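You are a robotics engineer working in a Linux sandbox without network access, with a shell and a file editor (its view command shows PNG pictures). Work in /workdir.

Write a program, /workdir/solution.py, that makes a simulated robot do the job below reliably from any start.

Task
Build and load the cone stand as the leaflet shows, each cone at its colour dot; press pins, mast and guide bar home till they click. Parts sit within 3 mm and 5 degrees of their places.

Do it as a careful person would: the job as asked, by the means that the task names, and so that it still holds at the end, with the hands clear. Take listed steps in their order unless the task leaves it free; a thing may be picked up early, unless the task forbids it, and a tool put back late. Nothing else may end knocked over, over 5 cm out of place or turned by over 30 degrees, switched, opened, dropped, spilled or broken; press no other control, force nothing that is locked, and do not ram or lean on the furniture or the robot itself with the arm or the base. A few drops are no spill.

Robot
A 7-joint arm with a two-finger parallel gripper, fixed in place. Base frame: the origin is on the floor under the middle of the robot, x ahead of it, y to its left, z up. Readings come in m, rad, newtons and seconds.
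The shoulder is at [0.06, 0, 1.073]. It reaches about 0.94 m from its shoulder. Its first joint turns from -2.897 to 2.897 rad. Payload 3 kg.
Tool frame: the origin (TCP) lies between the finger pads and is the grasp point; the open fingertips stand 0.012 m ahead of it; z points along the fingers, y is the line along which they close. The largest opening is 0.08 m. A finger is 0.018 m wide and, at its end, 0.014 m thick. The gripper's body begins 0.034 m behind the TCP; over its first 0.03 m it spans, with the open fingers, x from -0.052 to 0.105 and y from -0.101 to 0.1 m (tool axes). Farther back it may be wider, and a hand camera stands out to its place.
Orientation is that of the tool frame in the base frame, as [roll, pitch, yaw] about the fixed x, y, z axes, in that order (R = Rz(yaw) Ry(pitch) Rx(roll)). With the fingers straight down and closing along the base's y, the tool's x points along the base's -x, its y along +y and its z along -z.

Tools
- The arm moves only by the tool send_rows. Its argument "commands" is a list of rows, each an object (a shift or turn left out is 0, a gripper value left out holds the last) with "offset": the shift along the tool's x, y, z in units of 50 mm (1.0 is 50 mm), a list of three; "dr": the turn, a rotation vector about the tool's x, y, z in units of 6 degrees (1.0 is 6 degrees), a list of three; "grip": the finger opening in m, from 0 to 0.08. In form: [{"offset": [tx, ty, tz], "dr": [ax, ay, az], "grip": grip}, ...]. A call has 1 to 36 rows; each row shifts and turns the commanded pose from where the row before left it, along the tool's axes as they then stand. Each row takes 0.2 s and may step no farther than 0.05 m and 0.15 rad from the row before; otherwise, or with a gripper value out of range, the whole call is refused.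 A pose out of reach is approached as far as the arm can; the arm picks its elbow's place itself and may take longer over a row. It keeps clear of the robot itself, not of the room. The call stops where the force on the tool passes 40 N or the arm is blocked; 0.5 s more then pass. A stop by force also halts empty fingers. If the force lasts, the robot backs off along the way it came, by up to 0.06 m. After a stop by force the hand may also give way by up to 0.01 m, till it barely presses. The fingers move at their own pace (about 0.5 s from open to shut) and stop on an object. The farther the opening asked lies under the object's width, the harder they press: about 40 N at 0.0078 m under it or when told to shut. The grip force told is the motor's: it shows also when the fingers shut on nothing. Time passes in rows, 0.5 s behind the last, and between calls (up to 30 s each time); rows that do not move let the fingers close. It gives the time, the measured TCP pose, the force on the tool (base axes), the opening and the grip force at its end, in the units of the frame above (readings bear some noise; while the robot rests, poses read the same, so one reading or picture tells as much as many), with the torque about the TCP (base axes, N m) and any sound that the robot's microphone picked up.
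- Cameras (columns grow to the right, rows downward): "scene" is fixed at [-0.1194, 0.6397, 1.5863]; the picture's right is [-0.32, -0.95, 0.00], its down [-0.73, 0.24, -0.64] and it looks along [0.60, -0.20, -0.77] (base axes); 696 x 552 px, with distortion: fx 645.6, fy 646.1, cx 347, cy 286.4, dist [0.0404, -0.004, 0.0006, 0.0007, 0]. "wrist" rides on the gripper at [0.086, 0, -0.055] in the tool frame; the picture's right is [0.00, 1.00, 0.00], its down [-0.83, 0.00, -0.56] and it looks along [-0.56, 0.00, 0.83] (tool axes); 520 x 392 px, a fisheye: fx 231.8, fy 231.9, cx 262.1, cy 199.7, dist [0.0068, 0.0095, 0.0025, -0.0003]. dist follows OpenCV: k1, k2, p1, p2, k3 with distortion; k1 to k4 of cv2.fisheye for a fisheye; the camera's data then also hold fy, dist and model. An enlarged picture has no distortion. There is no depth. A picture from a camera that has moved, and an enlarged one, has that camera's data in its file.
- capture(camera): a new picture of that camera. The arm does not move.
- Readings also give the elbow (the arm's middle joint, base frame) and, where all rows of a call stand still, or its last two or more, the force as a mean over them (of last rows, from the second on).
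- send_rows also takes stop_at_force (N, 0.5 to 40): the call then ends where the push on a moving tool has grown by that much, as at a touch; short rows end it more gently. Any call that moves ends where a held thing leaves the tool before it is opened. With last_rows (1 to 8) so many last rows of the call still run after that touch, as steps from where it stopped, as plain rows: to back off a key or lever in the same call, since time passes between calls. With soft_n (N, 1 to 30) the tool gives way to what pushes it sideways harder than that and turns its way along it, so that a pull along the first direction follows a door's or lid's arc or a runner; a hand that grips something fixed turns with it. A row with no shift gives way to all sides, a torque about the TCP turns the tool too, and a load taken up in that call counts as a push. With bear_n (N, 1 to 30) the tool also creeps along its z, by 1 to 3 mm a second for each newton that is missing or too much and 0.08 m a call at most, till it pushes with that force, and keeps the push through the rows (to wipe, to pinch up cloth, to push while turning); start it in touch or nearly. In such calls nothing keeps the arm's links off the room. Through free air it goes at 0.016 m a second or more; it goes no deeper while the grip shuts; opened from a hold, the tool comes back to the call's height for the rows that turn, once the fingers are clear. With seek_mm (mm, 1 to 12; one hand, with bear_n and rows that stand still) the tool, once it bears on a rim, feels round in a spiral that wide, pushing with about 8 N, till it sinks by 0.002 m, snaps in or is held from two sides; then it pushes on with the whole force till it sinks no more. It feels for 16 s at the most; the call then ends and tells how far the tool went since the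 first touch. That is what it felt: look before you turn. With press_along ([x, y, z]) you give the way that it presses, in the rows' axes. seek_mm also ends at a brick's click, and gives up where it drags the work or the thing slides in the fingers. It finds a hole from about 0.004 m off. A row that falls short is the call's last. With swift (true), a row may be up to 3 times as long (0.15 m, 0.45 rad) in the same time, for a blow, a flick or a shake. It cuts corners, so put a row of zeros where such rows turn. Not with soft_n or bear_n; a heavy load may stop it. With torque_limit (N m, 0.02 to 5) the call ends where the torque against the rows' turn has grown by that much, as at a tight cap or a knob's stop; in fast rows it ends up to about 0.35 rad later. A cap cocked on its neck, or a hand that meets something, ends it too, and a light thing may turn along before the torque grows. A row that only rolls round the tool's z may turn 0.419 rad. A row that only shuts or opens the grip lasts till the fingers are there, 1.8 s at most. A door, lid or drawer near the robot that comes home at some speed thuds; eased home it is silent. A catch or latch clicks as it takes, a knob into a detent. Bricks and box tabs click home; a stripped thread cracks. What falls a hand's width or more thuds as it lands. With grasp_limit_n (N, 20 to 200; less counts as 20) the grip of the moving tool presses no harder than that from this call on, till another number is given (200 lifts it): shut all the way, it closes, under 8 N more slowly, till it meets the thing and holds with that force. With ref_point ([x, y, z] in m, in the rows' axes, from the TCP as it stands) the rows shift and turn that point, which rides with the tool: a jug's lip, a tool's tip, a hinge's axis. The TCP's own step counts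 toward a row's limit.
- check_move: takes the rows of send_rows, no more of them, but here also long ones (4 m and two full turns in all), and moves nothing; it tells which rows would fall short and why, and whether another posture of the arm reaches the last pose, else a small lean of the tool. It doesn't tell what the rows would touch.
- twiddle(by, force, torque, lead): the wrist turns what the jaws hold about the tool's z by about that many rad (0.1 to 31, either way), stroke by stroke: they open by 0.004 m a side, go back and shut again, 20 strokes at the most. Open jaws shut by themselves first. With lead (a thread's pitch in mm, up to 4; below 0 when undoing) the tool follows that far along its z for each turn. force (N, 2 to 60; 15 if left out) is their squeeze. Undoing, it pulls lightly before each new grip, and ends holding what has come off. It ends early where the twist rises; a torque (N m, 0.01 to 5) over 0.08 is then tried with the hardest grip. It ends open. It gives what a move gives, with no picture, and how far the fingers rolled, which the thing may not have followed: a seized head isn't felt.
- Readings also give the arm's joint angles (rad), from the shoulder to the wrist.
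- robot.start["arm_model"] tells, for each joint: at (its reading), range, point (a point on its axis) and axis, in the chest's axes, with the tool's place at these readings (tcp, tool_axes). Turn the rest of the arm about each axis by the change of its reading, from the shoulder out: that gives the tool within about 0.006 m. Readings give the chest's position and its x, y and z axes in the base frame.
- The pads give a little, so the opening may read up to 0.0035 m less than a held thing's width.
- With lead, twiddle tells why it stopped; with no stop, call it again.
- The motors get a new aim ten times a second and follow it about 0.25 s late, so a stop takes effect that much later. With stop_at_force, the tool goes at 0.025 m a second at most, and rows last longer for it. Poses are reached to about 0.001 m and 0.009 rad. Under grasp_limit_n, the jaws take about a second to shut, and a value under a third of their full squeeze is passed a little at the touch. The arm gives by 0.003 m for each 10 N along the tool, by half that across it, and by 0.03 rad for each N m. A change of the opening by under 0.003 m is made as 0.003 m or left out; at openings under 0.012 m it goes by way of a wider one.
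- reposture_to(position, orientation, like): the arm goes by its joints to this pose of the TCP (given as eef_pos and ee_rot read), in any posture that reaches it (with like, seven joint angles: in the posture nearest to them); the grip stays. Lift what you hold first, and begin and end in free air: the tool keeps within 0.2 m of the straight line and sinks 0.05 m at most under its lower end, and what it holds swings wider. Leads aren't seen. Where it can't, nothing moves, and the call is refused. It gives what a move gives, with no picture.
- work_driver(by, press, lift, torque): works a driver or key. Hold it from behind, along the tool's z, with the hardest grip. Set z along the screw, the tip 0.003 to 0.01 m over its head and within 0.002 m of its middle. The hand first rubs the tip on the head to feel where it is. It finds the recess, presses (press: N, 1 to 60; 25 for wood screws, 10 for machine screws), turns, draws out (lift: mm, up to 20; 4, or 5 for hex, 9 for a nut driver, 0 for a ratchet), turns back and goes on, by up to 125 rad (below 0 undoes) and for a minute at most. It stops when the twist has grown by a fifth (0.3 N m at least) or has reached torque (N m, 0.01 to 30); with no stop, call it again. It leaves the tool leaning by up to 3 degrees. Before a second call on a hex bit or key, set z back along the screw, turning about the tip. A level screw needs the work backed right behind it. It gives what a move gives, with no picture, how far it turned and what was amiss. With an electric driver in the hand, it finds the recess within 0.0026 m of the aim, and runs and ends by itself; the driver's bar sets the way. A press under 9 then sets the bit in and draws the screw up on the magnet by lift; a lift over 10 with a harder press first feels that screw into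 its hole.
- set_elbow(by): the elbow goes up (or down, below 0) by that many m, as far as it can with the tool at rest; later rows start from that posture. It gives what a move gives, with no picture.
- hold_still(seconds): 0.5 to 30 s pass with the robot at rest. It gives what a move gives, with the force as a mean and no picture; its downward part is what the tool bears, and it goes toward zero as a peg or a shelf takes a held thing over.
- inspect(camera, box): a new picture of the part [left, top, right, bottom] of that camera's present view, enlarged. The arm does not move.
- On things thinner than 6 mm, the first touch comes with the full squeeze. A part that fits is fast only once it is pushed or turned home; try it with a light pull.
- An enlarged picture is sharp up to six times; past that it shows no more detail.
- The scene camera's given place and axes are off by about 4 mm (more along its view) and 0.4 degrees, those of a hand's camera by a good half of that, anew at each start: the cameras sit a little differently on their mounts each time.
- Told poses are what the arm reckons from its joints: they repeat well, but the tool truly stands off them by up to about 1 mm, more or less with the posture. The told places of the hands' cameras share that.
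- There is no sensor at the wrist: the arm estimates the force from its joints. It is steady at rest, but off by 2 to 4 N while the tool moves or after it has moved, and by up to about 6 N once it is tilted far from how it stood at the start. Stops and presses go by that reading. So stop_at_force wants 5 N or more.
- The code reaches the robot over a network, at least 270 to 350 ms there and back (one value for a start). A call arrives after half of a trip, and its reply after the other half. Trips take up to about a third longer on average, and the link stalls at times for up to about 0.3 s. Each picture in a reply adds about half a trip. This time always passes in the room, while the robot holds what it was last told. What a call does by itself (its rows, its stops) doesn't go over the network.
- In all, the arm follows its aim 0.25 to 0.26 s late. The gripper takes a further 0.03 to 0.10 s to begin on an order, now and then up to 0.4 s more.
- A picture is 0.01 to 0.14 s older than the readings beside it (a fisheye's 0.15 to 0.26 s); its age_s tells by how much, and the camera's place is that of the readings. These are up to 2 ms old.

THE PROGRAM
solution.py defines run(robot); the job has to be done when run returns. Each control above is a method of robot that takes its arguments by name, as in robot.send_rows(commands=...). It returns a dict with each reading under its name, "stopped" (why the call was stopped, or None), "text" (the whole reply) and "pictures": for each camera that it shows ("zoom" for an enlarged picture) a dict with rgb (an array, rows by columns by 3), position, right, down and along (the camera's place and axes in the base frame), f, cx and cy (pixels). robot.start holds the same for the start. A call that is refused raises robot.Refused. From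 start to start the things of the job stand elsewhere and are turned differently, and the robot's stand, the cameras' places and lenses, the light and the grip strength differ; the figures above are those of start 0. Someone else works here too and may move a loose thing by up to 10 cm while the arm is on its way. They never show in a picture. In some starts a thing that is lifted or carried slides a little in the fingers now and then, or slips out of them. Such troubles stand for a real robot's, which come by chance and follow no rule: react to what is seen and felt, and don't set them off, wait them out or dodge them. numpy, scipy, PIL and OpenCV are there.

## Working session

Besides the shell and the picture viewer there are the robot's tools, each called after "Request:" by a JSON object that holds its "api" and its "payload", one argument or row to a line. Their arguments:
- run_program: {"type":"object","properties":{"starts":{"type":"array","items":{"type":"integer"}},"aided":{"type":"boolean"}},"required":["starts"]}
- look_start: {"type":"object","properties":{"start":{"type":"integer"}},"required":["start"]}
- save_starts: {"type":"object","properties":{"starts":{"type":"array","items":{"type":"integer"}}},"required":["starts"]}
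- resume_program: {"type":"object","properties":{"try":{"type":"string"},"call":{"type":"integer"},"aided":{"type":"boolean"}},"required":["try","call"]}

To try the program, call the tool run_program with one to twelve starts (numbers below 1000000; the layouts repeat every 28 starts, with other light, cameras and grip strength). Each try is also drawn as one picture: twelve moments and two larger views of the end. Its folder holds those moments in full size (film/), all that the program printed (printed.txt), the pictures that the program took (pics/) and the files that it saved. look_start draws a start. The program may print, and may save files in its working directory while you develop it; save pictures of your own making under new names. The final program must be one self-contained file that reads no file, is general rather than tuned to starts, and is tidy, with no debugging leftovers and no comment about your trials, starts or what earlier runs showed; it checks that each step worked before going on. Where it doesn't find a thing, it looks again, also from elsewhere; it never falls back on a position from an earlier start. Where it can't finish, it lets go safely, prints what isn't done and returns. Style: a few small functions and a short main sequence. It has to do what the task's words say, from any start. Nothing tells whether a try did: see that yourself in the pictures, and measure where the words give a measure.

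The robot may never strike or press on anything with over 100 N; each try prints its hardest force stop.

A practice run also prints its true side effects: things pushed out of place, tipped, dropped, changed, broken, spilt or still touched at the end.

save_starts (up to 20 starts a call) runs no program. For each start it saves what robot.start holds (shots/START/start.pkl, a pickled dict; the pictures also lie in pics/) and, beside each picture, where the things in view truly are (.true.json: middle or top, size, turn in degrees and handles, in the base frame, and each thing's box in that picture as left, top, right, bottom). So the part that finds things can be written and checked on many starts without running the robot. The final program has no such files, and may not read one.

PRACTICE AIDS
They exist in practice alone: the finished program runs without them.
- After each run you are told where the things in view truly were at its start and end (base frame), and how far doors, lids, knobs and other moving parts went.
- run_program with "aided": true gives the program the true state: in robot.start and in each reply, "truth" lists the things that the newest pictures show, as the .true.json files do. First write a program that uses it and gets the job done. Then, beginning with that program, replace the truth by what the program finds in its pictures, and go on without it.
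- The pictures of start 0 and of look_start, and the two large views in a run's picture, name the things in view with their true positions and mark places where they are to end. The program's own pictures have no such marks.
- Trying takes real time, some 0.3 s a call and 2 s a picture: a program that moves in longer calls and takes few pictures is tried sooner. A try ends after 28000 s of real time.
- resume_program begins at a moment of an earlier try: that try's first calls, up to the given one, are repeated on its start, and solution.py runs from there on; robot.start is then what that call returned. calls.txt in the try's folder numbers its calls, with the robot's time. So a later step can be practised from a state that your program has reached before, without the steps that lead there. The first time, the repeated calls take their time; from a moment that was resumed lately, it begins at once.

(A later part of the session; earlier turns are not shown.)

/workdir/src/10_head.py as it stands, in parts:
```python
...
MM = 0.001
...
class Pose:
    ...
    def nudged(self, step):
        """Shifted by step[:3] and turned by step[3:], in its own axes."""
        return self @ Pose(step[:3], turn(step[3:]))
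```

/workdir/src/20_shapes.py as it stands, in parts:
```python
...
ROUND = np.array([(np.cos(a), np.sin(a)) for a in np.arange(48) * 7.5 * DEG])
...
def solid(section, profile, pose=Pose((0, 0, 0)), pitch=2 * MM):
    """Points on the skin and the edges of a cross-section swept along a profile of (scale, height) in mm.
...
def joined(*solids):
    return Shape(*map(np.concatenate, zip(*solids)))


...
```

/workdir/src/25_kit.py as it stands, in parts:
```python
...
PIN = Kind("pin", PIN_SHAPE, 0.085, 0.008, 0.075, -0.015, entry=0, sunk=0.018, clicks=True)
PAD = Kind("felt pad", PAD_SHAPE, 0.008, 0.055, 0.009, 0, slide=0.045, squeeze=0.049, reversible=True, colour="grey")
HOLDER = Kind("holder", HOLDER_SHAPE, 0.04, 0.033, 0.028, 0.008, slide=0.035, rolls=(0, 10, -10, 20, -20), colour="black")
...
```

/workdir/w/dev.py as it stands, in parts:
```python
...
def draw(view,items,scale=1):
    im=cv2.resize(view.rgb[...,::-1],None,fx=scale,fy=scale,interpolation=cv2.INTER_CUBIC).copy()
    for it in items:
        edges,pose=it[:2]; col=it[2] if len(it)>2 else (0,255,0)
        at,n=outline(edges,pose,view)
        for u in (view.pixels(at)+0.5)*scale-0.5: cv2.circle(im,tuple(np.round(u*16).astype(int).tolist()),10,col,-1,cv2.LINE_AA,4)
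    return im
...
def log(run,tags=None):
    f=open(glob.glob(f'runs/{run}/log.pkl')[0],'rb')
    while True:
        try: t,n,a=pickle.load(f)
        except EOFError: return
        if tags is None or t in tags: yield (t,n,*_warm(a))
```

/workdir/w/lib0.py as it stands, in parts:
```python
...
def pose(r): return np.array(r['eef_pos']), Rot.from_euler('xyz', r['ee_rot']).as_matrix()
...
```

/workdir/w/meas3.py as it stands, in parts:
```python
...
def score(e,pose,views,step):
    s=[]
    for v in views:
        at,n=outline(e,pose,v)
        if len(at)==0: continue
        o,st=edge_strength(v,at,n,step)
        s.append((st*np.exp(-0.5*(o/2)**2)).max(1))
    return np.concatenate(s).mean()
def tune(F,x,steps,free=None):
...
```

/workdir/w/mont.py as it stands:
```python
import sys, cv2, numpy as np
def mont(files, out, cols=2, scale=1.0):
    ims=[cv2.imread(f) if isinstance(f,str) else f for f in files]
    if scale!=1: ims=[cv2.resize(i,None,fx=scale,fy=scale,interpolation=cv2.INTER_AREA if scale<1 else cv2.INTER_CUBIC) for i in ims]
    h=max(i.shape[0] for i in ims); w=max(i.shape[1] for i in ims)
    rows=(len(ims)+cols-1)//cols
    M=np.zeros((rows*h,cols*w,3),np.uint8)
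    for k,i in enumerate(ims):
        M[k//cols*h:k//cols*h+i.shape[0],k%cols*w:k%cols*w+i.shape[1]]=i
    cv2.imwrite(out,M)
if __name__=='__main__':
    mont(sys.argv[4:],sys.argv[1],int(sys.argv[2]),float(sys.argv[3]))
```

```bash
cd /workdir && cat src/90_job.py w/dbg.py w/dev.py w/show.py w/t17.py; cat runs/012_start31/notes.txt | cut -c1-220
```

```text
# ---------------------------------------------------------------- the job

TOUCH = 8  # newtons


def holds(arm, kind):
    return arm.opening > kind.width * 0.6 and arm.reading["gripper_force"] > 1.5


def squared(load):
    """A part in the tool's frame as the closing fingers leave it: midway between them and square to them."""
    grip = load.pose(Z * load.kind.grip) * (1, 0, 1)
    R = swing(load.pose.axis, load.pose.axis * (1, 0, 1)) @ load.pose.R
    if not load.kind.round:
        face = max([*R.T[:2], *-R.T[:2]], key=lambda side: side[1])
        R = swing(face, Y) @ R
    return Part(load.kind, Pose(grip, R) @ Pose(-Z * load.kind.grip))


def choose(bench, targets):
    """The handiest loose part for one of the targets: the target, the part and the tool pose to take it at."""
    relief, firsts = bench.relief(), {target.kind: target for target in targets[::-1]}
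    plans = [(plan_grasp(bench.arm.joints, relief, part, firsts[part.kind].pose), part)
             for part in bench.loose if part.kind in firsts]
    grasp, part = min(plans, key=lambda plan: plan[0].cost, default=(None, None))
    if part is None or grasp.pose is None:
        raise Trouble("none is in sight and within reach")
    note("CHOOSE", part.kind.name, bench.base.inv(part.pose.p) * 1e3, f"cost {grasp.cost:.2f} rise {grasp.rise * 1e3:.0f}",
         round(yaw_of((bench.base.inv @ grasp.pose).R) / DEG), round(angle(grasp.pose.axis, -Z) / DEG))
    return firsts[part.kind], part, grasp.pose


def pick(bench, part, grasp):
    """Look again at the part from close by and take it; returns it in the tool's frame."""
    arm, kind = bench.arm, part.kind
    above = part.skin[:, 2].max() + 20 * MM - grasp(np.r_[tuple(fingers(kind.opening))])[:, 2].min()
    bench.travel(grasp.shifted(Z * above), grip=kind.opening)
    view = arm.look(part.skin)
    seen, quality = refit(part, [view], (3, 0.7), (1.5, 2))
    note("pick", f"q {quality:.2f}", bench.base.inv.R @ (seen.middle - part.middle) * 1e3, angle(seen.pose.axis, part.pose.axis) / DEG)
    keep("pick", [view], part, seen)
    if quality < 0.13:
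        raise Trouble("it is no longer where it was")
    goal = grasp.shifted(seen.middle - part.middle) if kind.round else seen.pose @ part.pose.inv @ grasp
    arm.go(Pose((*goal.p[:2], arm.pose.p[2]), goal.R))
    if not arm.go(goal, stop_at_force=TOUCH):
        raise Trouble("the fingers met something")
    arm.grip(kind.squeeze)
    tool = arm.measured
    note("grip", arm.opening, arm.reading["gripper_force"])
    if not holds(arm, kind):
        raise Trouble("the fingers shut on nothing")
    bench.loose.remove(part)
    end = min(seen.ends, key=lambda pose: np.linalg.norm(pose(Z * kind.grip) - tool.p) + 0.01 * pose.axis @ tool.axis)
    return squared(Part(kind, tool.inv @ end))


def in_hand(arm, load):
    """The load as a picture shows it in the fingers."""
    kind, view = load.kind, arm.look(arm.pose(load.skin))
    sway = 6 if kind.length < 0.15 else 2
    pose, quality = fit(kind.shape, arm.pose @ load.pose, [view], arm.pose, (2, 0.5, 3), (sway / 2, sway, 0 if kind.round else 1))
    new = Part(kind, arm.pose.inv @ pose)
    note("hand", f"q {quality:.2f}", (new.pose(Z * kind.grip) - load.pose(Z * kind.grip)) * 1e3, (new.pose.p - load.pose.p) * 1e3,
         Rotation.from_matrix(new.pose.R @ load.pose.R.T).as_rotvec() / DEG, arm.opening, arm.reading["gripper_force"])
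    keep("hand", [view], Part(kind, arm.pose @ load.pose), Part(kind, pose))
    if quality < 0.1 or not holds(arm, kind):
        raise Trouble("it has slipped from the fingers")
    return new


def aligned(tool, load, target):
    """The tool pose, turned as little as can be, that brings the load to the target."""
    now = tool @ load.pose
    R = swing(now.axis, Z) @ now.R
    if not load.kind.round:
        R = max((target.pose.R @ spin.R for spin in load.kind.spins), key=lambda other: np.trace(other.T @ R))
    return Pose(target.pose.p, R) @ load.pose.inv


def lower(bench, load, target, entry):
    """Bring the load to the target, the last `entry` of the way down by a light touch."""
    arm, kind = bench.arm, load.kind
    release = plan_release(arm.joints, bench.relief(), load, target.pose)
    if release.pose is None:
        raise Trouble("there is no room to set it down")
    bench.travel(release.pose.shifted(Z * (entry + 20 * MM - release.rise)), load)
    for attempt in range(3):
        load = in_hand(arm, load)
        seated, arm.clicked = aligned(arm.pose, load, target), False
        arm.go(seated.shifted(Z * (entry + 6 * MM)))
        e0 = bench.base.inv.R @ (arm.measured(load.pose.p) - target.pose.p) * 1e3
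        arm.ease(seated.shifted(Z * (entry + MM)), seated.shifted(Z * (release.rise or -2 * MM)), stop_at_force=TOUCH)
        height = arm.measured.p[2] - seated.p[2]
        note("down", f"{height * 1e3:.1f} of {release.rise * 1e3:.1f}", e0[:2], (bench.base.inv.R @ (arm.measured(load.pose.p) - target.pose.p))[:2] * 1e3, arm.reading["ft_force"], arm.clicked, round(yaw_of((bench.base.inv @ seated).R) / DEG))
        if height < release.rise + 8 * MM:
            return load
        arm.go(seated.shifted(Z * (entry + 20 * MM)))
    raise Trouble("it does not go in")


def press(arm):
    """Push down harder and harder till it clicks."""
    start = arm.pose
    for depth in np.arange(5, 22, 4) * MM:
        if not arm.clicked:
            arm.go(start.shifted(-Z * depth))
            note("press", depth * 1e3, (arm.measured.p - start.p) * 1e3, arm.reading["ft_force"], arm.clicked)
    arm.go(Pose((*start.p[:2], arm.measured.p[2]), start.R))
    if not arm.clicked:
        raise Trouble("it does not click")


def check(bench, target):
    """Let go, draw back and see that the part sits in its place."""
    arm, kind = bench.arm, target.kind
    arm.grip(kind.opening)
    arm.go(arm.pose.shifted(Z * 0.06))
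    view = arm.look(target.skin)
    seen, quality = refit(target, [view], (2, 2), (2, 2))
    note("check", f"q {quality:.2f}", bench.base.inv.R @ (seen.middle - target.middle) * 1e3, angle(seen.pose.axis, Z) / DEG)
    keep("check", [view], target, seen)
    if quality < 0.1:
        raise Trouble("it does not sit right")
    return seen


def install(bench, targets):
    """Fit one of the targets and strike it from the list."""
    target, part, grasp = choose(bench, targets)
    lower(bench, pick(bench, part, grasp), target, target.kind.entry - target.kind.seat)
    if target.kind.clicks:
        press(bench.arm)
    check(bench, target)
    bench.fitted.append(target)
    targets.remove(target)


def set_aside(bench, kind, planned):
    spot = Part(kind, free_spot(bench.relief(planned), kind))
    _, part, grasp = choose(bench, [spot])
    lower(bench, pick(bench, part, grasp), spot, 0)
    bench.loose.append(check(bench, spot))


def persist(bench, action, *arguments):
    for _ in range(3):
        try:
            return action(bench, *arguments)
        except Trouble as trouble:
            print(trouble, len(bench.fitted))
            note("TROUBLE", trouble)
            bench.arm.grip(0.08)
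            bench.survey()
    raise Trouble("gave up")


def run(robot):
    bench = Bench(robot)
    try:
        bench.set_up()
        steps = bench.steps()
        for number, targets in enumerate(steps):
            if number == 3:
                persist(bench, set_aside, BAR, steps[3] + steps[4])
            while targets:
                persist(bench, install, targets)
        bench.travel(bench.base @ Pose((0, -0.15, 0.28), facing(90 * DEG)))
        print("done")
    except Trouble as trouble:
        print("not done:", trouble)


import pickle, traceback
np.set_printoptions(precision=1,suppress=True,linewidth=200)
_LOG=[]; _ROBOT=[None]; _N=[0]
def note(*a):
    with open('notes.txt','a') as f: print(f'[{_N[0]}]',*[round(x,4) if isinstance(x,float) else x for x in a],file=f)
def _cold(x):
    if isinstance(x,View): return ('view',dict(x.__dict__,told=(x.told.p,x.told.R),pose=(x.pose.p,x.pose.R),blurs={},rgb=cv2.imencode('.png',x.rgb)[1],hidden=np.packbits(x.hidden),shape=x.hidden.shape))
    if isinstance(x,Pose): return ('pose',(x.p,x.R))
    if isinstance(x,Part): return ('part',(x.kind.name,x.pose.p,x.pose.R))
    if isinstance(x,(list,tuple)): return ('list',[_cold(y) for y in x])
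    return ('raw',x)
def keep(tag,*a):
    with open('log.pkl','ab') as f: pickle.dump((tag,_N[0],_cold(a)),f)
class _Spy:
    def __init__(s,r): s.r=r; s.start=r.start; s.T={}
    def __getattr__(s,name):
        def call(**k):
            r=getattr(s.r,name)(**k); _N[0]+=1
            if r.get('stopped') and 'as was asked' not in r['stopped']: note('  STOPPED',r['stopped'][:200])
            if r.get('heard'): note('  HEARD',r['heard'])
            for key in r:
                if 'reach' in key: note('  REACH',key,r[key])
            if r.get('truth'): keep('truth',str(r['truth']))
            return r
        return call
_run=run
def run(robot):
    try: _run(_Spy(robot))
    except Exception: print(traceback.format_exc()[-900:])
import glob,pickle,sys,json,time
sys.path.insert(0,'/workdir/w')
from mont import mont
for _f in sorted(glob.glob('/workdir/src/[0-9]*.py')): exec(compile(open(_f).read(),_f,'exec'))
np.set_printoptions(precision=4,suppress=True,linewidth=170)
def draw(view,items,scale=1):
    im=cv2.resize(view.rgb[...,::-1],None,fx=scale,fy=scale,interpolation=cv2.INTER_CUBIC).copy()
    for it in items:
        edges,pose=it[:2]; col=it[2] if len(it)>2 else (0,255,0)
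        at,n=outline(edges,pose,view)
        for u in (view.pixels(at)+0.5)*scale-0.5: cv2.circle(im,tuple(np.round(u*16).astype(int).tolist()),10,col,-1,cv2.LINE_AA,4)
    return im
def thaw(d):
    v=View.__new__(View); v.__dict__.update(d); v.told=Pose(*d['told']); v.pose=v.told; v.blurs={}; return v
def survey(n,run='009'):
    D=pickle.load(open(f'runs/{run}_start{n}/log.pkl','rb'))
    V={t:thaw(d) for t,d,w in D['log']}; guess=Pose(*D['base'])
    S=[(v,m[1]) for t,v in V.items() if t.startswith('base') for m in [find_marks(v,0.77)] if m]
    base,mount,err=measure_base(guess,S)
    for v in V.values():
        v.pose=v.told.nudged(mount)
        if v.model=='fisheye':
            r,c=np.indices(v.hidden.shape); v.hidden[np.hypot(c-v.centre[0],r-v.centre[1])>1.08*v.f[0]]=1
        for b in [PALM,*fingers(0.08)]: v.hide((v.told@LENS.inv)(b))
    return V,base,mount,err,S
def truth(n):
    T=json.load(open(f'shots/{n%28}/pics/000_scene.true.json'))['things']+json.load(open(f'shots/{n%28}/pics/000_wrist.true.json'))['things']
    return list({tuple(t['centre']):t for t in T}.values())
KINDS={k.name:k for k in COUNTS}
def note(*a): print(*a)
def keep(*a): pass
def _warm(x):
    t,d=x
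    if t=='view':
        v=View.__new__(View); v.__dict__.update(d); v.told=Pose(*d['told']); v.pose=Pose(*d['pose']); v.rgb=cv2.imdecode(d['rgb'],1); v.hidden=np.unpackbits(d['hidden'])[:d['shape'][0]*d['shape'][1]].reshape(d['shape']); v.blurs={}; return v
    if t=='pose': return Pose(*d)
    if t=='part': return Part(KINDS[d[0]],Pose(*d[1:]))
    if t=='list': return [_warm(y) for y in d]
    return d
def log(run,tags=None):
    f=open(glob.glob(f'runs/{run}/log.pkl')[0],'rb')
    while True:
        try: t,n,a=pickle.load(f)
        except EOFError: return
        if tags is None or t in tags: yield (t,n,*_warm(a))
# show.py RUN tags calls... : overlays (red = guess, green = fit)
exec(open('w/dev.py').read())
run,tags=sys.argv[1],sys.argv[2].split(','); calls=list(map(int,sys.argv[3:])); ims=[]
for t,n,vs,a,b in log(run,tags):
    if not calls or n in calls:
        im=draw(vs[0],[(a.kind.shape,a.pose,(0,0,255)),(b.kind.shape,b.pose)]); cv2.putText(im,f'{t} {n}',(5,20),0,0.7,(255,255,0),2); ims.append(im)
mont(ims,'w/a.png',3 if len(ims)<=6 else 4,1 if len(ims)<=6 else 0.8)
exec(open('w/dev.py').read())
start=pickle.load(open('shots/0/start.pkl','rb')); J=Joints(start)
_route=route
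def route(J,rel,a,b,body):
    try: return _route(J,rel,a,b,body)
    except Trouble:
        print('NO ROUTE',[(np.round(rel.base.inv(x.p)*1e3),round(yaw_of((rel.base.inv@x).R)/DEG),round(angle(x.axis,-Z)/DEG)) for x in (a,b)])
        for x in (a,b): print([J.solve([x.shifted(Z*h)])[0][0] for h in np.arange(0,.3,.03)],J.solve([x])[1])
        return [a,b]
for n in map(int,sys.argv[1:]):
    V,base,mount,err,S=survey(n); vs=[V[f'fish{i}'] for i in range(6)]
    class R: pass
    r=R(); r.start=start; b=Bench(r); b.base=base; vol=Volume(base,vs); b.furniture,b.cones=vol.furniture(),vol.cones_by_dots()
    note=lambda *a:None
    b.take_stock(vol,vs); print(n,len(b.loose),[k.colour for k in b.cones])
    pose=b.arm.pose; steps=b.steps(); steps.insert(3,None)
    for step in steps:
      if step is None:
        later=[*steps[4],*steps[5]]; bar=[p for p in b.loose if p.kind is BAR][0]; t0=time.time()
        print('   direct',plan_grasp(J,b.relief(later),bar,steps[6][0].pose).cost); step=[Part(BAR,free_spot(b.relief(later),BAR))]; print('   spot',base.inv(step[0].pose.p)*1e3,yaw_of((base.inv@step[0].pose).R)/DEG,time.time()-t0); park=True
      else: park=False
      while step:
        t0=time.time(); rel=b.relief()
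        plans=[(plan_grasp(J,rel,p,t.pose),p,t) for t in {t.kind:t for t in step[::-1]}.values() for p in b.loose if p.kind is t.kind]
        g,p,t=min(plans,key=lambda x:x[0].cost); step=[x for x in step if x is not t]
        if g.pose is None: print('  NONE',t.kind.name,base.inv(p.pose.p)*1e3); continue
        end=min(p.ends,key=lambda e:np.linalg.norm(e(Z*t.kind.grip)-g.pose.p)+0.01*e.axis@g.pose.axis)
        load=squared(Part(t.kind,g.pose.inv@end)); r1=route(J,rel,pose,g.pose,hand(.08)); b.loose.remove(p); rel=b.relief()
        q=plan_release(J,rel,load,t.pose); r2=route(J,rel,g.pose,q.pose,np.r_[hand(t.kind.width),load.skin]); pose=q.pose; (b.loose if park else b.fitted).append(t)
        d=lambda c:f'c{c.cost:.2f} yaw{yaw_of((base.inv@c.pose).R)/DEG:.0f} tilt{angle(c.pose.axis,-Z)/DEG:.0f} roll{np.arcsin(c.pose.R[2,1])/DEG:.0f} up{c.rise*1e3:.0f}'
        if (g.cost>0.5 and t.kind is not PAD) or g.cost>1.8 or t.kind is BAR: print('  ',t.kind.name[:6],np.round(base.inv(p.pose.p)*1e3),d(g),'|',d(q),len(r1),len(r2),round((r2[0].p[2]-base.p[2])*1e3),round(time.time()-t0,1))
[18] base [445.  451.7 771.1] 6 0.2786
[18] stock pin(16,-102,-22|1) pin(-134,-101,-22|0) pin(-34,-102,-22|1) pin(-84,-102,-22|0) fel(327,38,-16|0) fel(236,39,-16|0) fel(327,129,-16|0) fel(235,128,-16|1) hol(154,-97,-22|1) hol(262,-66,-23|0) hol(285,-152,-25|
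[18] CHOOSE pin [-134.1 -101.4  -21.9] cost 0.01 rise 0 135 0
[20] pick q 0.66 [-1.4  0.8  0.3] 0.4851
[23] grip 0.0078 37.9
[25] hand q 0.74 [ 1.   0.3 -0.8] [ 0.6  0.3 -0.8] [ 0.  -0.3  0. ] 0.0078 38.0
[27] down 2.1 of 0.0 [0.1 0.6] [-0.7 -0.1] [0.5, 0.2, -3.3] False 105
[28] press 5.0 [ 0.2  0.4 -0. ] [-1.6, -3.8, 6.0] False
[29]   HEARD snap
[29] press 9.0 [ 0.5  0.9 -2. ] [-1.9, -4.4, 10.3] True
[33] check q 0.72 [-0.4  0.8  0.8] 0.0752
[33] CHOOSE pin [ -84.4 -101.6  -21.8] cost 0.01 rise 0 135 0
[35] pick q 0.67 [-1.3  1.   0.4] 0.5144
[38] grip 0.0078 37.8
[40] hand q 0.74 [ 0.5  0.3 -0.7] [ 0.4  0.3 -0.7] [ 0.  -0.1  0. ] 0.0078 38.1
[42] down 2.0 of 0.0 [0.1 0.3] [-0.4  0.3] [1.6, 1.6, -4.5] False 105
[43] press 5.0 [ 0.3  0.3 -0. ] [-0.3, -1.3, 6.4] False
[44]   HEARD snap
[44] press 9.0 [ 0.7  0.7 -2.1] [-1.4, -2.4, 9.7] True
[48] check q 0.73 [-0.4  1.1  0.8] 0.2884
[48] CHOOSE pin [ -34.1 -101.9  -21.9] cost 0.01 rise 0 120 1
[50] pick q 0.72 [-1.1  0.8  0.5] 0.7717
[53] grip 0.0081 38.7
[55] hand q 0.73 [ 0.7  0.3 -0.3] [ 0.3  0.2 -0.3] [ 0.1 -0.3  0. ] 0.0081 37.6
[57] down 4.1 of 0.0 [0.1 0.1] [-0.2  0.6] [1.0, 1.3, 0.0] False 90
[58] press 5.0 [ 0.2  0.2 -0. ] [-1.0, -0.9, 9.6] False
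[59]   HEARD snap
[59] press 9.0 [ 0.3  0.4 -3.7] [-1.7, -2.0, 11.4] True
[63] check q 0.73 [-0.5  0.8  0.5] 0.1434
[63] CHOOSE pin [  15.8 -102.   -21.7] cost 0.00 rise 0 90 1
[65] pick q 0.70 [-0.8  1.3  0.4] 0.7879
[68] grip 0.0081 38.3
[70] hand q 0.75 [ 0.6  0.3 -0.3] [ 0.2  0.4 -0.4] [-0.1 -0.3 -0. ] 0.0081 38.2
[72] down 4.3 of 0.0 [ 0.6 -0.4] [-0.5  0.6] [0.0, 0.6, 0.3] False 90
[73] press 5.0 [ 0.4  0.2 -0. ] [-2.2, -1.4, 9.3] False
[74] press 9.0 [ 0.9  0.6 -2.9] [-1.5, -1.7, 11.0] False
[75]   HEARD snap
[75] press 13.0 [ 0.9  1.  -4.2] [-2.9, -2.9, 15.6] True
[79] check q 0.74 [-0.2  1.3  0.7] 0.3707
[79] CHOOSE felt pad [235.5  38.6 -16.1] cost 0.68 rise 0 75 0
[81] pick q 0.67 [-1.4  0.6  2.5] 0.6436
[84]   STOPPED stopped in row 4: the held thing left the tool; the commanded pose is now the measured one
[84] grip 0.0493 2.4
[86] hand q 0.36 [-2.4  0.4  2.2] [-2.5  0.3  2.2] [ 0.7 -0.6  0. ] 0.0493 2.5
[88] down 31.7 of 31.2 [-0. -0.] [-0.4 -0.2] [0.3, 1.4, 0.1] False 119
[91] check q 0.70 [ 0.1 -0.7  2.2] 0.1348
[91] CHOOSE felt pad [327.3  38.5 -16. ] cost 0.68 rise 0 75 0
[93] pick q 0.68 [-0.9  0.9  2.4] 0.53
[96]   STOPPED stopped in row 4: the held thing left the tool; the commanded pose is now the measured one
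[96] grip 0.0493 2.8
[98] hand q 0.35 [-3.2  0.3  2.9] [-3.4  0.3  2.9] [ 0.1 -1.2 -0. ] 0.0493 1.7
[100] down 63.7 of 30.3 [ 0.1 -0.5] [0.1 1. ] [0.7, 0.9, 0.3] False 120
[102] hand q 0.14 [1.9 0.5 2. ] [1.9 0.7 2. ] [-1.4  0.2 -0. ] 0.0493 2.6
[104] down 58.0 of 30.3 [-0.7 -0.3] [0.1 0.7] [-0.7, 1.0, 1.6] False 120
[106] hand q 0.19 [-1.   0.6 -0.6] [-2.4  1.  -0.8] [-2.4 -9.  -0. ] 0.0493 2.9
[108] down 56.4 of 30.3 [0.3 0.3] [-0.7 -0.2] [1.2, 0.0, 1.1] False 120
[109] TROUBLE it does not go in
[122] stock fel(-6,-83,-10|28) fel(235,129,-16|1) fel(327,128,-16|0) hol(154,-97,-22|1) hol(262,-66,-23|0) hol(285,-152,-25|21) hol(192,-33,-23|1) pur(-375,-73,-22|0) yel(-237,33,-24|1) tea(-232,-116,-22|0) red(-367,101,
[122] CHOOSE felt pad [235.3 128.7 -16.2] cost 0.85 rise 0 -180 1
[124] pick q 0.57 [0.4 1.  2.8] 0.6453
[127] grip 0.0496 2.6
[129] hand q 0.36 [-2.8  0.4  2.1] [-3.   0.4  2.1] [-0.2 -0.9  0. ] 0.0496 1.7
[131] down 60.2 of 30.7 [ 0.5 -0.5] [-0.9  0.3] [0.1, 0.5, 0.5] False 120
[133] hand q 0.27 [-1.1 -0.2  1.5] [-4.  -0.8  0.9] [  3.6 -19.    0. ] 0.0496 1.8
[135] down 49.8 of 30.7 [ 0.5 -0.3] [-1.1  0.8] [1.1, 0.9, 0.6] False 120
[137] hand q 0.59 [ 1.9 -0.  -4.6] [-0.8  0.1 -6.3] [ -0.8 -20.4   0. ] 0.0493 1.1
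[137] TROUBLE it has slipped from the fingers
[150] stock fel(328,128,-16|1) hol(155,-97,-23|1) hol(262,-66,-23|0) hol(285,-152,-25|22) hol(193,-32,-23|0) pur(-376,-73,-22|0) yel(-237,33,-24|1) tea(-232,-117,-22|0) red(-368,101,-25|1) mas(166,129,-22|0) gui(-30,135,
[150] CHOOSE felt pad [327.6 127.9 -16.3] cost 0.81 rise 0 45 1
[151]   REACH out of reach, approached as far as the arm can row 19 (row 19: joint 1 at its end (1 is at the shoulder); short by 0.005 m and 0.07 rad)
[151] TROUBLE the arm was stopped on its way
[153]   REACH out of reach, approached as far as the arm can row 8 (row 8: joint 1 at its end (1 is at the shoulder); short by 0.017 m and 0.035 rad)
```

```bash
cd /workdir && ls runs/012_start31 runs/012_start31/film; sed -n 1,400p runs/012_start31/calls.txt | tail -n 12 | cut -c1-250; python w/show.py 012_start31 pick,hand,check 81 86 91 98 102 129
```

```text
runs/012_start31:
calls.txt
film
film.png
log.pkl
notes.txt
pics
printed.txt
solution.py

runs/012_start31/film:
00_0s.png
01_19s.png
02_46s.png
03_67s.png
04_87s.png
05_108s.png
06_129s.png
07_156s.png
08_189s.png
09_225s.png
10_278s.png
11_315s.png
142 283.0 s capture
143 286.4 s send_rows
144 286.8 s capture
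145 290.1 s send_rows
146 290.5 s capture
147 294.0 s send_rows
148 294.5 s capture
149 299.3 s send_rows
150 299.7 s capture
151 309.9 s send_rows
152 311.7 s send_rows
153 314.4 s send_rows
```

View /workdir/w/a.png

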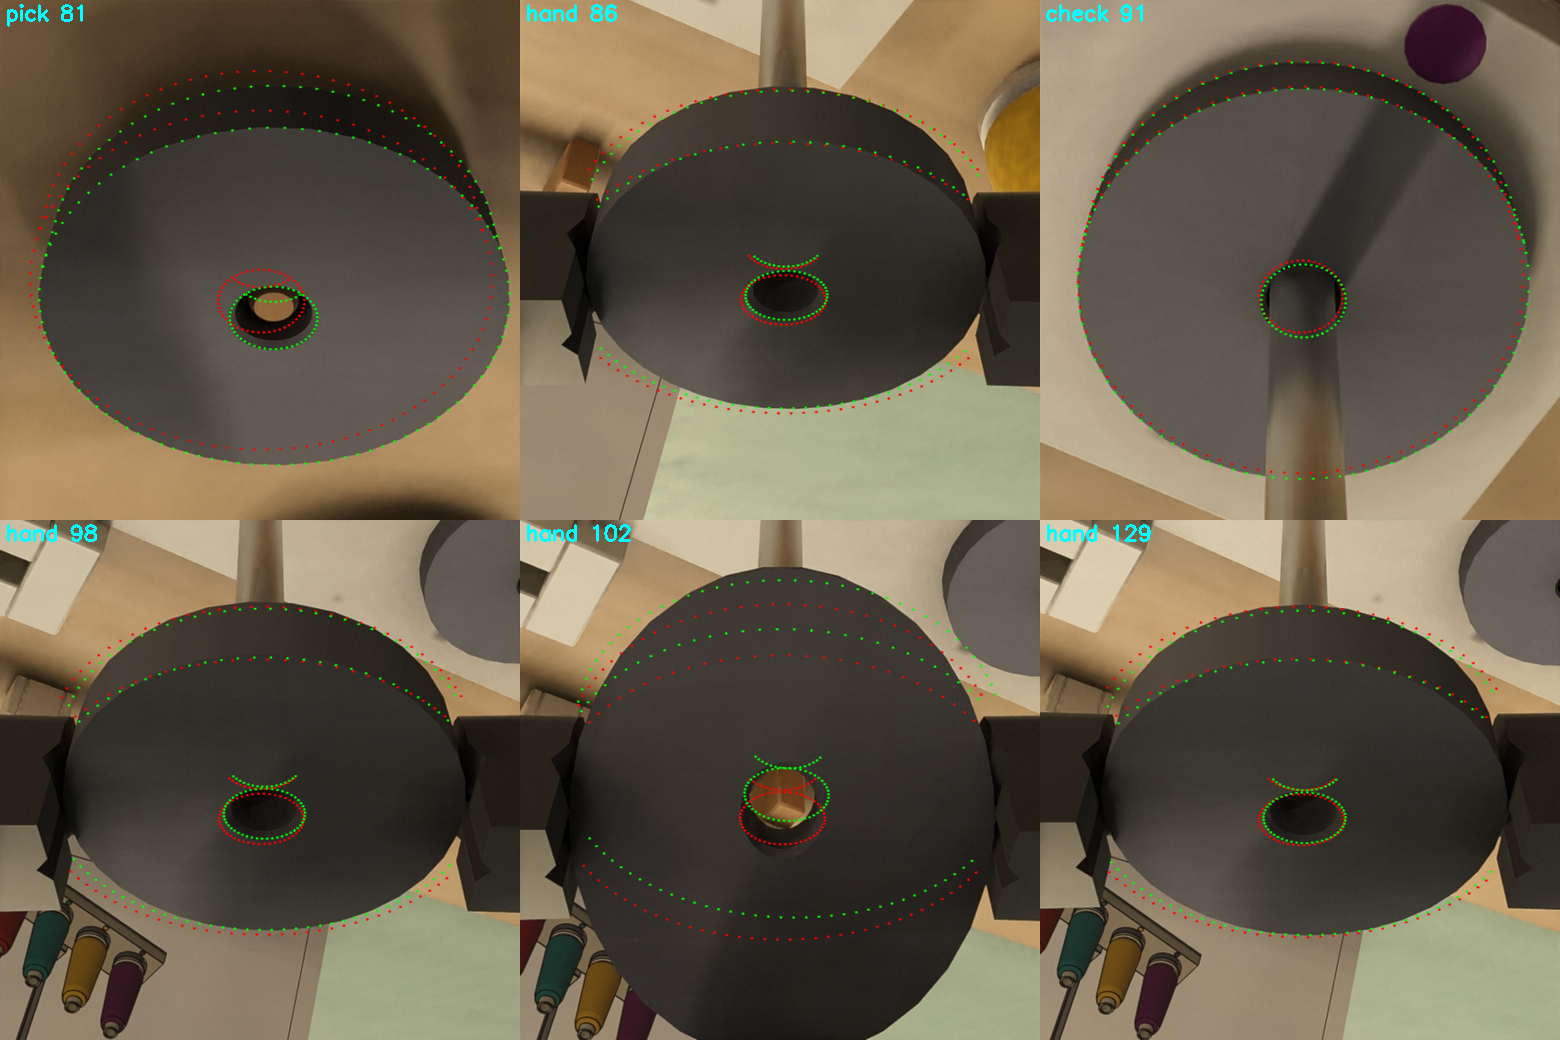

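```bash
cd /workdir && cat w/meas3.py w/meas4.py; grep -n "check\|pick\|hand" runs/012_start56/notes.txt | cut -c1-150 | sed -n 13,60p
```

```text
exec(open('/workdir/w/dev.py').read())
def score(e,pose,views,step):
    s=[]
    for v in views:
        at,n=outline(e,pose,v)
        if len(at)==0: continue
        o,st=edge_strength(v,at,n,step)
        s.append((st*np.exp(-0.5*(o/2)**2)).max(1))
    return np.concatenate(s).mean()
def tune(F,x,steps,free=None):
    x=np.array(x,float)
    for step in steps:
        b=F(x,step*MM)
        for it in range(3):
            for i in free or range(len(x)):
                for sg in (1,-1):
                    while True:
                        y=x.copy(); y[i]+=sg*step; c=F(y,step*MM)
                        if c>b: x,b=y,c
                        else: break
    return x,b
if __name__=='__main__':
  L=pickle.load(open('runs/006_start0/log.pkl','rb'))
  S=[(v,m[1]) for t,z,r in L if t=='base' for v in [View(z)] for m in [find_marks(v,0.77)] if m]
  base,mount,err=measure_base(find_marks(S[0][0],.77)[0],S); print(base.p,mount*1e3,err)
  vs=[View(z,mount) for t,z,r in L if t=='bar']
  rod=lambda a:solid(oblong(a[1],a[2]),[(0,-a[0]/2),(1,-a[0]/2),(1,a[0]/2),(0,a[0]/2)],Pose((0,0,a[3]*MM),np.c_[Y,Z,X]),pitch=3*MM)
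  P=lambda x:base@Pose((x[-3]*MM,x[-2]*MM,BOARD),turn(Z*x[-1]*.005))
  for x0 in ([256,12,8,22,-30,135,0],[258,10,8,21,-30,137,0],[258,12,6,20,-30,137,0]):
    x,b=tune(lambda x,s:score(rod(x),P(x),vs,s),x0,(.8,.4,.2,.1)); print('rod',x,b)
  x=tune(lambda x,s:score(rod(x),P(x),vs,s),[256,12,8,22,-30,135,0],(.8,.4,.2,.1))[0]
  sock=lambda a:solid(oblong(a[0],a[1]),[(0,a[3]),(1,a[3]),(1,a[2]),(0,a[2])])
  Q=lambda a:P(x).nudged([a[-2]*MM,a[-1]*MM,0,0,0,0])
  a,b=tune(lambda a,s:score(sock(a),Q(a),vs,s),[19,15,16,0,0,0],(.4,.2,.1)); print('sock',a,b)
  rings=lambda r:joined(*(solid(ROUND[::3],[(r[1],0.8),(r[1],-0.8),(r[0],-0.8),(r[0],0.8),(r[1],0.8),(r[1],-0.8)],Pose((k*r[3]*MM,0,r[2]*MM),np.c_[Z,X,Y])) for k in(-3,-1,1,3)))
  r,b=tune(lambda r,s:score(rings(r),Q(r),vs,s),[6,4.3,31,39,0,0],(.4,.2,.1)); print('rings',r,b)
  mont([draw(v,[(rod(x),P(x)),(sock(a),Q(a),(0,0,255)),(rings(r),Q(r),(255,0,0))],1.7) for v in vs[:8:2]],'w/a.png',2,1)
__name__='x'; exec(open('w/meas3.py').read())
v0=next(log('010_start28',['pick']))[2][0]; M=v0.told.inv@v0.pose
vs=[e[2][0] for e in log('011_start28',['pin'])]
for v in vs: v.pose=v.told@M
best=None
for yaw in range(200,280,10):
  for lean in (65,75):
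    R=turn(Z*yaw*DEG)@turn(Y*lean*DEG)@turn(X*np.pi)
    p,q=fit(PIN_SHAPE,Pose((.608,.439,.769),R)@Pose(-Z*.0425),vs,Pose((.608,.439,.769)),(3,3,3),(6,6,6))
    if best is None or q>best[1]: best=(p,q)
p,q=best; print(p.p,p.axis,q)
sh=lambda a:solid(ROUND,[(0,0),(a[0],0),(a[4],a[1]),(a[4],a[5]-a[3]),(a[2],a[5]),(0,a[5])],pitch=1*MM)
P=lambda a:p.nudged([a[6]*MM,a[7]*MM,a[8]*MM,a[9]*.01,a[10]*.01,0])
for x0 in ([3,1,2.4,2.4,4,85,0,0,0,0,0],[3.2,1.2,2.5,2,4,85,0,0,0,0,0]):
    x,b=tune(lambda x,s:score(sh(x),P(x),vs,s),x0,(.2,.1,.05)); print(x,b)
ims=[]
for v in vs:
  for z in (0.002,0.083):
    im=draw(v,[(sh(x),P(x))],6); c=(v.pixels(P(x)(Z*z))*6).astype(int); ims.append(im[c[1]-200:c[1]+200,c[0]-200:c[0]+200])
mont(ims,'w/a.png',3,1)
43:[83] pick q 0.69 [-1.3 -0.7  2.6] 0.5034
45:[88] hand q 0.39 [-1.3  0.1  0.9] [-1.3  0.1  0.9] [-0.1 -0.1  0. ] 0.0496 2.9
47:[93] check q 0.70 [ 0.6 -0.7  2. ] 0.1604
49:[95] pick q 0.68 [-1.  -0.6  2.1] 0.3018
52:[100] hand q 0.38 [-1.   0.1  1. ] [-1.   0.1  1. ] [ 0.2 -0.1 -0. ] 0.0496 2.8
54:[105] check q 0.70 [ 0.4 -1.   1.7] 0.1905
56:[107] pick q 0.66 [0.2 0.1 1.7] 0.4136
58:[112] hand q 0.39 [-1.3  0.   1.5] [-1.3  0.   1.5] [-0.1 -0.2  0. ] 0.0493 1.9
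60:[117] check q 0.67 [1.7 0.3 1.8] 0.0978
62:[119] pick q 0.68 [-1.8 -0.1  1.8] 0.4278
64:[124] hand q 0.42 [-1.4 -0.1  1.6] [-1.4 -0.   1.6] [-0.3 -0.2 -0. ] 0.0496 2.0
66:[129] check q 0.69 [ 0.7 -1.4  1.8] 0.1493
68:[131] pick q 0.60 [-0.2 -1.   2.3] 0.7062
70:[136] hand q 0.62 [-0.2 -0.2  1. ] [-0.3  0.1  1. ] [-0.7 -0.1  0. ] 0.0316 36.4
72:[141] check q 0.47 [-0.1 -0.8  2.3] 0.4962
74:[143] pick q 0.60 [-1.  -1.1  2.1] 0.5514
76:[148] hand q 0.58 [-0.3 -0.2  0.8] [-0.4 -0.1  0.8] [-0.1 -0.2  0. ] 0.032 35.9
78:[153] check q 0.44 [ 0.4 -1.4  2.6] 0.5079
80:[155] pick q 0.59 [-0.7 -1.1  2.3] 0.8173
82:[160] hand q 0.60 [-0.4 -0.1  0.5] [-0.4 -0.2  0.5] [ 0.1 -0.   0. ] 0.0323 36.8
84:[165] check q 0.44 [ 0.4 -1.1  2.7] 0.6636
86:[167] pick q 0.64 [-1.3 -0.7  2.2] 1.2965
88:[172] hand q 0.62 [-1.8  0.1  1.5] [-1.5 -0.4  1.5] [1.1 0.7 0. ] 0.0303 36.4
90:[177] check q 0.41 [-0.9 -2.3  2.2] 0.1305
94:[192] pick q 0.37 [-0.7 -1.1  1.1] 0.9937
99:[210] pick q 0.39 [ 0.4 -0.8  1. ] 0.8309
```

```bash
cd /workdir && cat > w/m5.py <<'E'
__name__='x'; exec(open('w/meas3.py').read())
E=[e for r in ('012_start56','012_start31') for e in log(r,['check'])]
pads=[e for e in E if e[3].kind is PAD]; hol=[e for e in E if e[3].kind is HOLDER]; pins=[e for e in E if e[3].kind is PIN]
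pad=lambda a:solid(ROUND,[(a[2],1),(a[2],0),(a[0],0),(a[0],a[1]),(a[2],a[1]),(a[2],a[1]-1)])
for t,n,vs,a,b in pads:
    x,s=tune(lambda x,s:score(pad(x),a.pose.nudged([x[3]*MM,x[4]*MM,0,0,0,0]),vs,s),[28,8,5,0,0],(.4,.2,.1,.05)); print('pad',n,x,s)
h=lambda a:joined(solid(ROUND,[(4.3,1),(4.3,0),(a[0],0),(a[0],a[1]),(a[2],a[3]),(a[2]-.1,a[3]+.5)]),solid(ROUND,[(a[4],a[3]-1),(a[4],a[3]),(a[5],a[3]),(a[5],a[3]-1)]))
ims=[]
for t,n,vs,a,b in hol:
    P=lambda x:a.pose.nudged([x[6]*MM,x[7]*MM,0,0,0,0])
    x,s=tune(lambda x,s:score(h(x),P(x),vs,s),[17.8,8.3,12,40.5,10.4,4.4,0,0],(.4,.2,.1,.05)); print('hol',n,x,s)
    ims.append(draw(vs[0],[(h(x),P(x))],1.5))
mont(ims,'w/a.png',2,1)
pin=lambda a:solid(ROUND,[(4,20),(a[0],20),(a[0],a[1]-2.3),(a[2],a[1]),(0,a[1])])
for t,n,vs,a,b in pins:
    P=lambda x:a.pose.nudged([x[3]*MM,x[4]*MM,0,0,0,0])
    x,s=tune(lambda x,s:score(pin(x),P(x),vs,s),[4,85,2.4,0,0],(.4,.2,.1,.05)); print('pin',n,x,s)
E
python w/m5.py
```

```text
pad 93 [28.    8.    5.45  0.05  0.4 ] 0.56287420633474
pad 105 [28.    7.9   5.45 -0.2  -0.05] 0.5684228923561139
pad 117 [28.15  7.5   5.45  0.1   0.35] 0.45991952165685057
pad 129 [28.1   7.75  5.45  0.   -0.15] 0.5601247904343362
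pad 91 [28.    8.05  5.45 -0.55  0.4 ] 0.5737881577074501
hol 141 [17.7   9.75 12.9  41.05 10.4   4.4  -0.35  0.  ] 0.38303834237398054
hol 153 [17.7   9.25 13.1  40.55 10.5   4.45  0.45  0.1 ] 0.37326037214010144
hol 165 [17.25 11.95 13.1  41.   10.4   4.4   0.4   0.05] 0.3985853602012877
hol 177 [17.9   7.9  12.35 40.15 10.5   4.45  0.   -0.75] 0.3177445392942275
pin 34 [ 4.   86.65  2.45 -0.2   0.05] 0.716557497157509
pin 49 [ 4.   86.95  2.45 -0.2   0.  ] 0.6927229181021612
pin 65 [ 4.   86.35  2.45  0.4   0.  ] 0.5584210873531218
pin 81 [ 4.   86.2   2.5  -0.45  0.  ] 0.6182589973438969
pin 33 [ 4.   86.7   2.45 -0.25  0.15] 0.7377259179828061
pin 48 [ 4.   87.4   2.45 -0.05  0.  ] 0.5766320792742581
pin 63 [ 4.   86.45  2.45 -0.45  0.  ] 0.7114529662313993
pin 79 [ 4.   87.6   2.4  -0.05  0.  ] 0.5520914911538687
```

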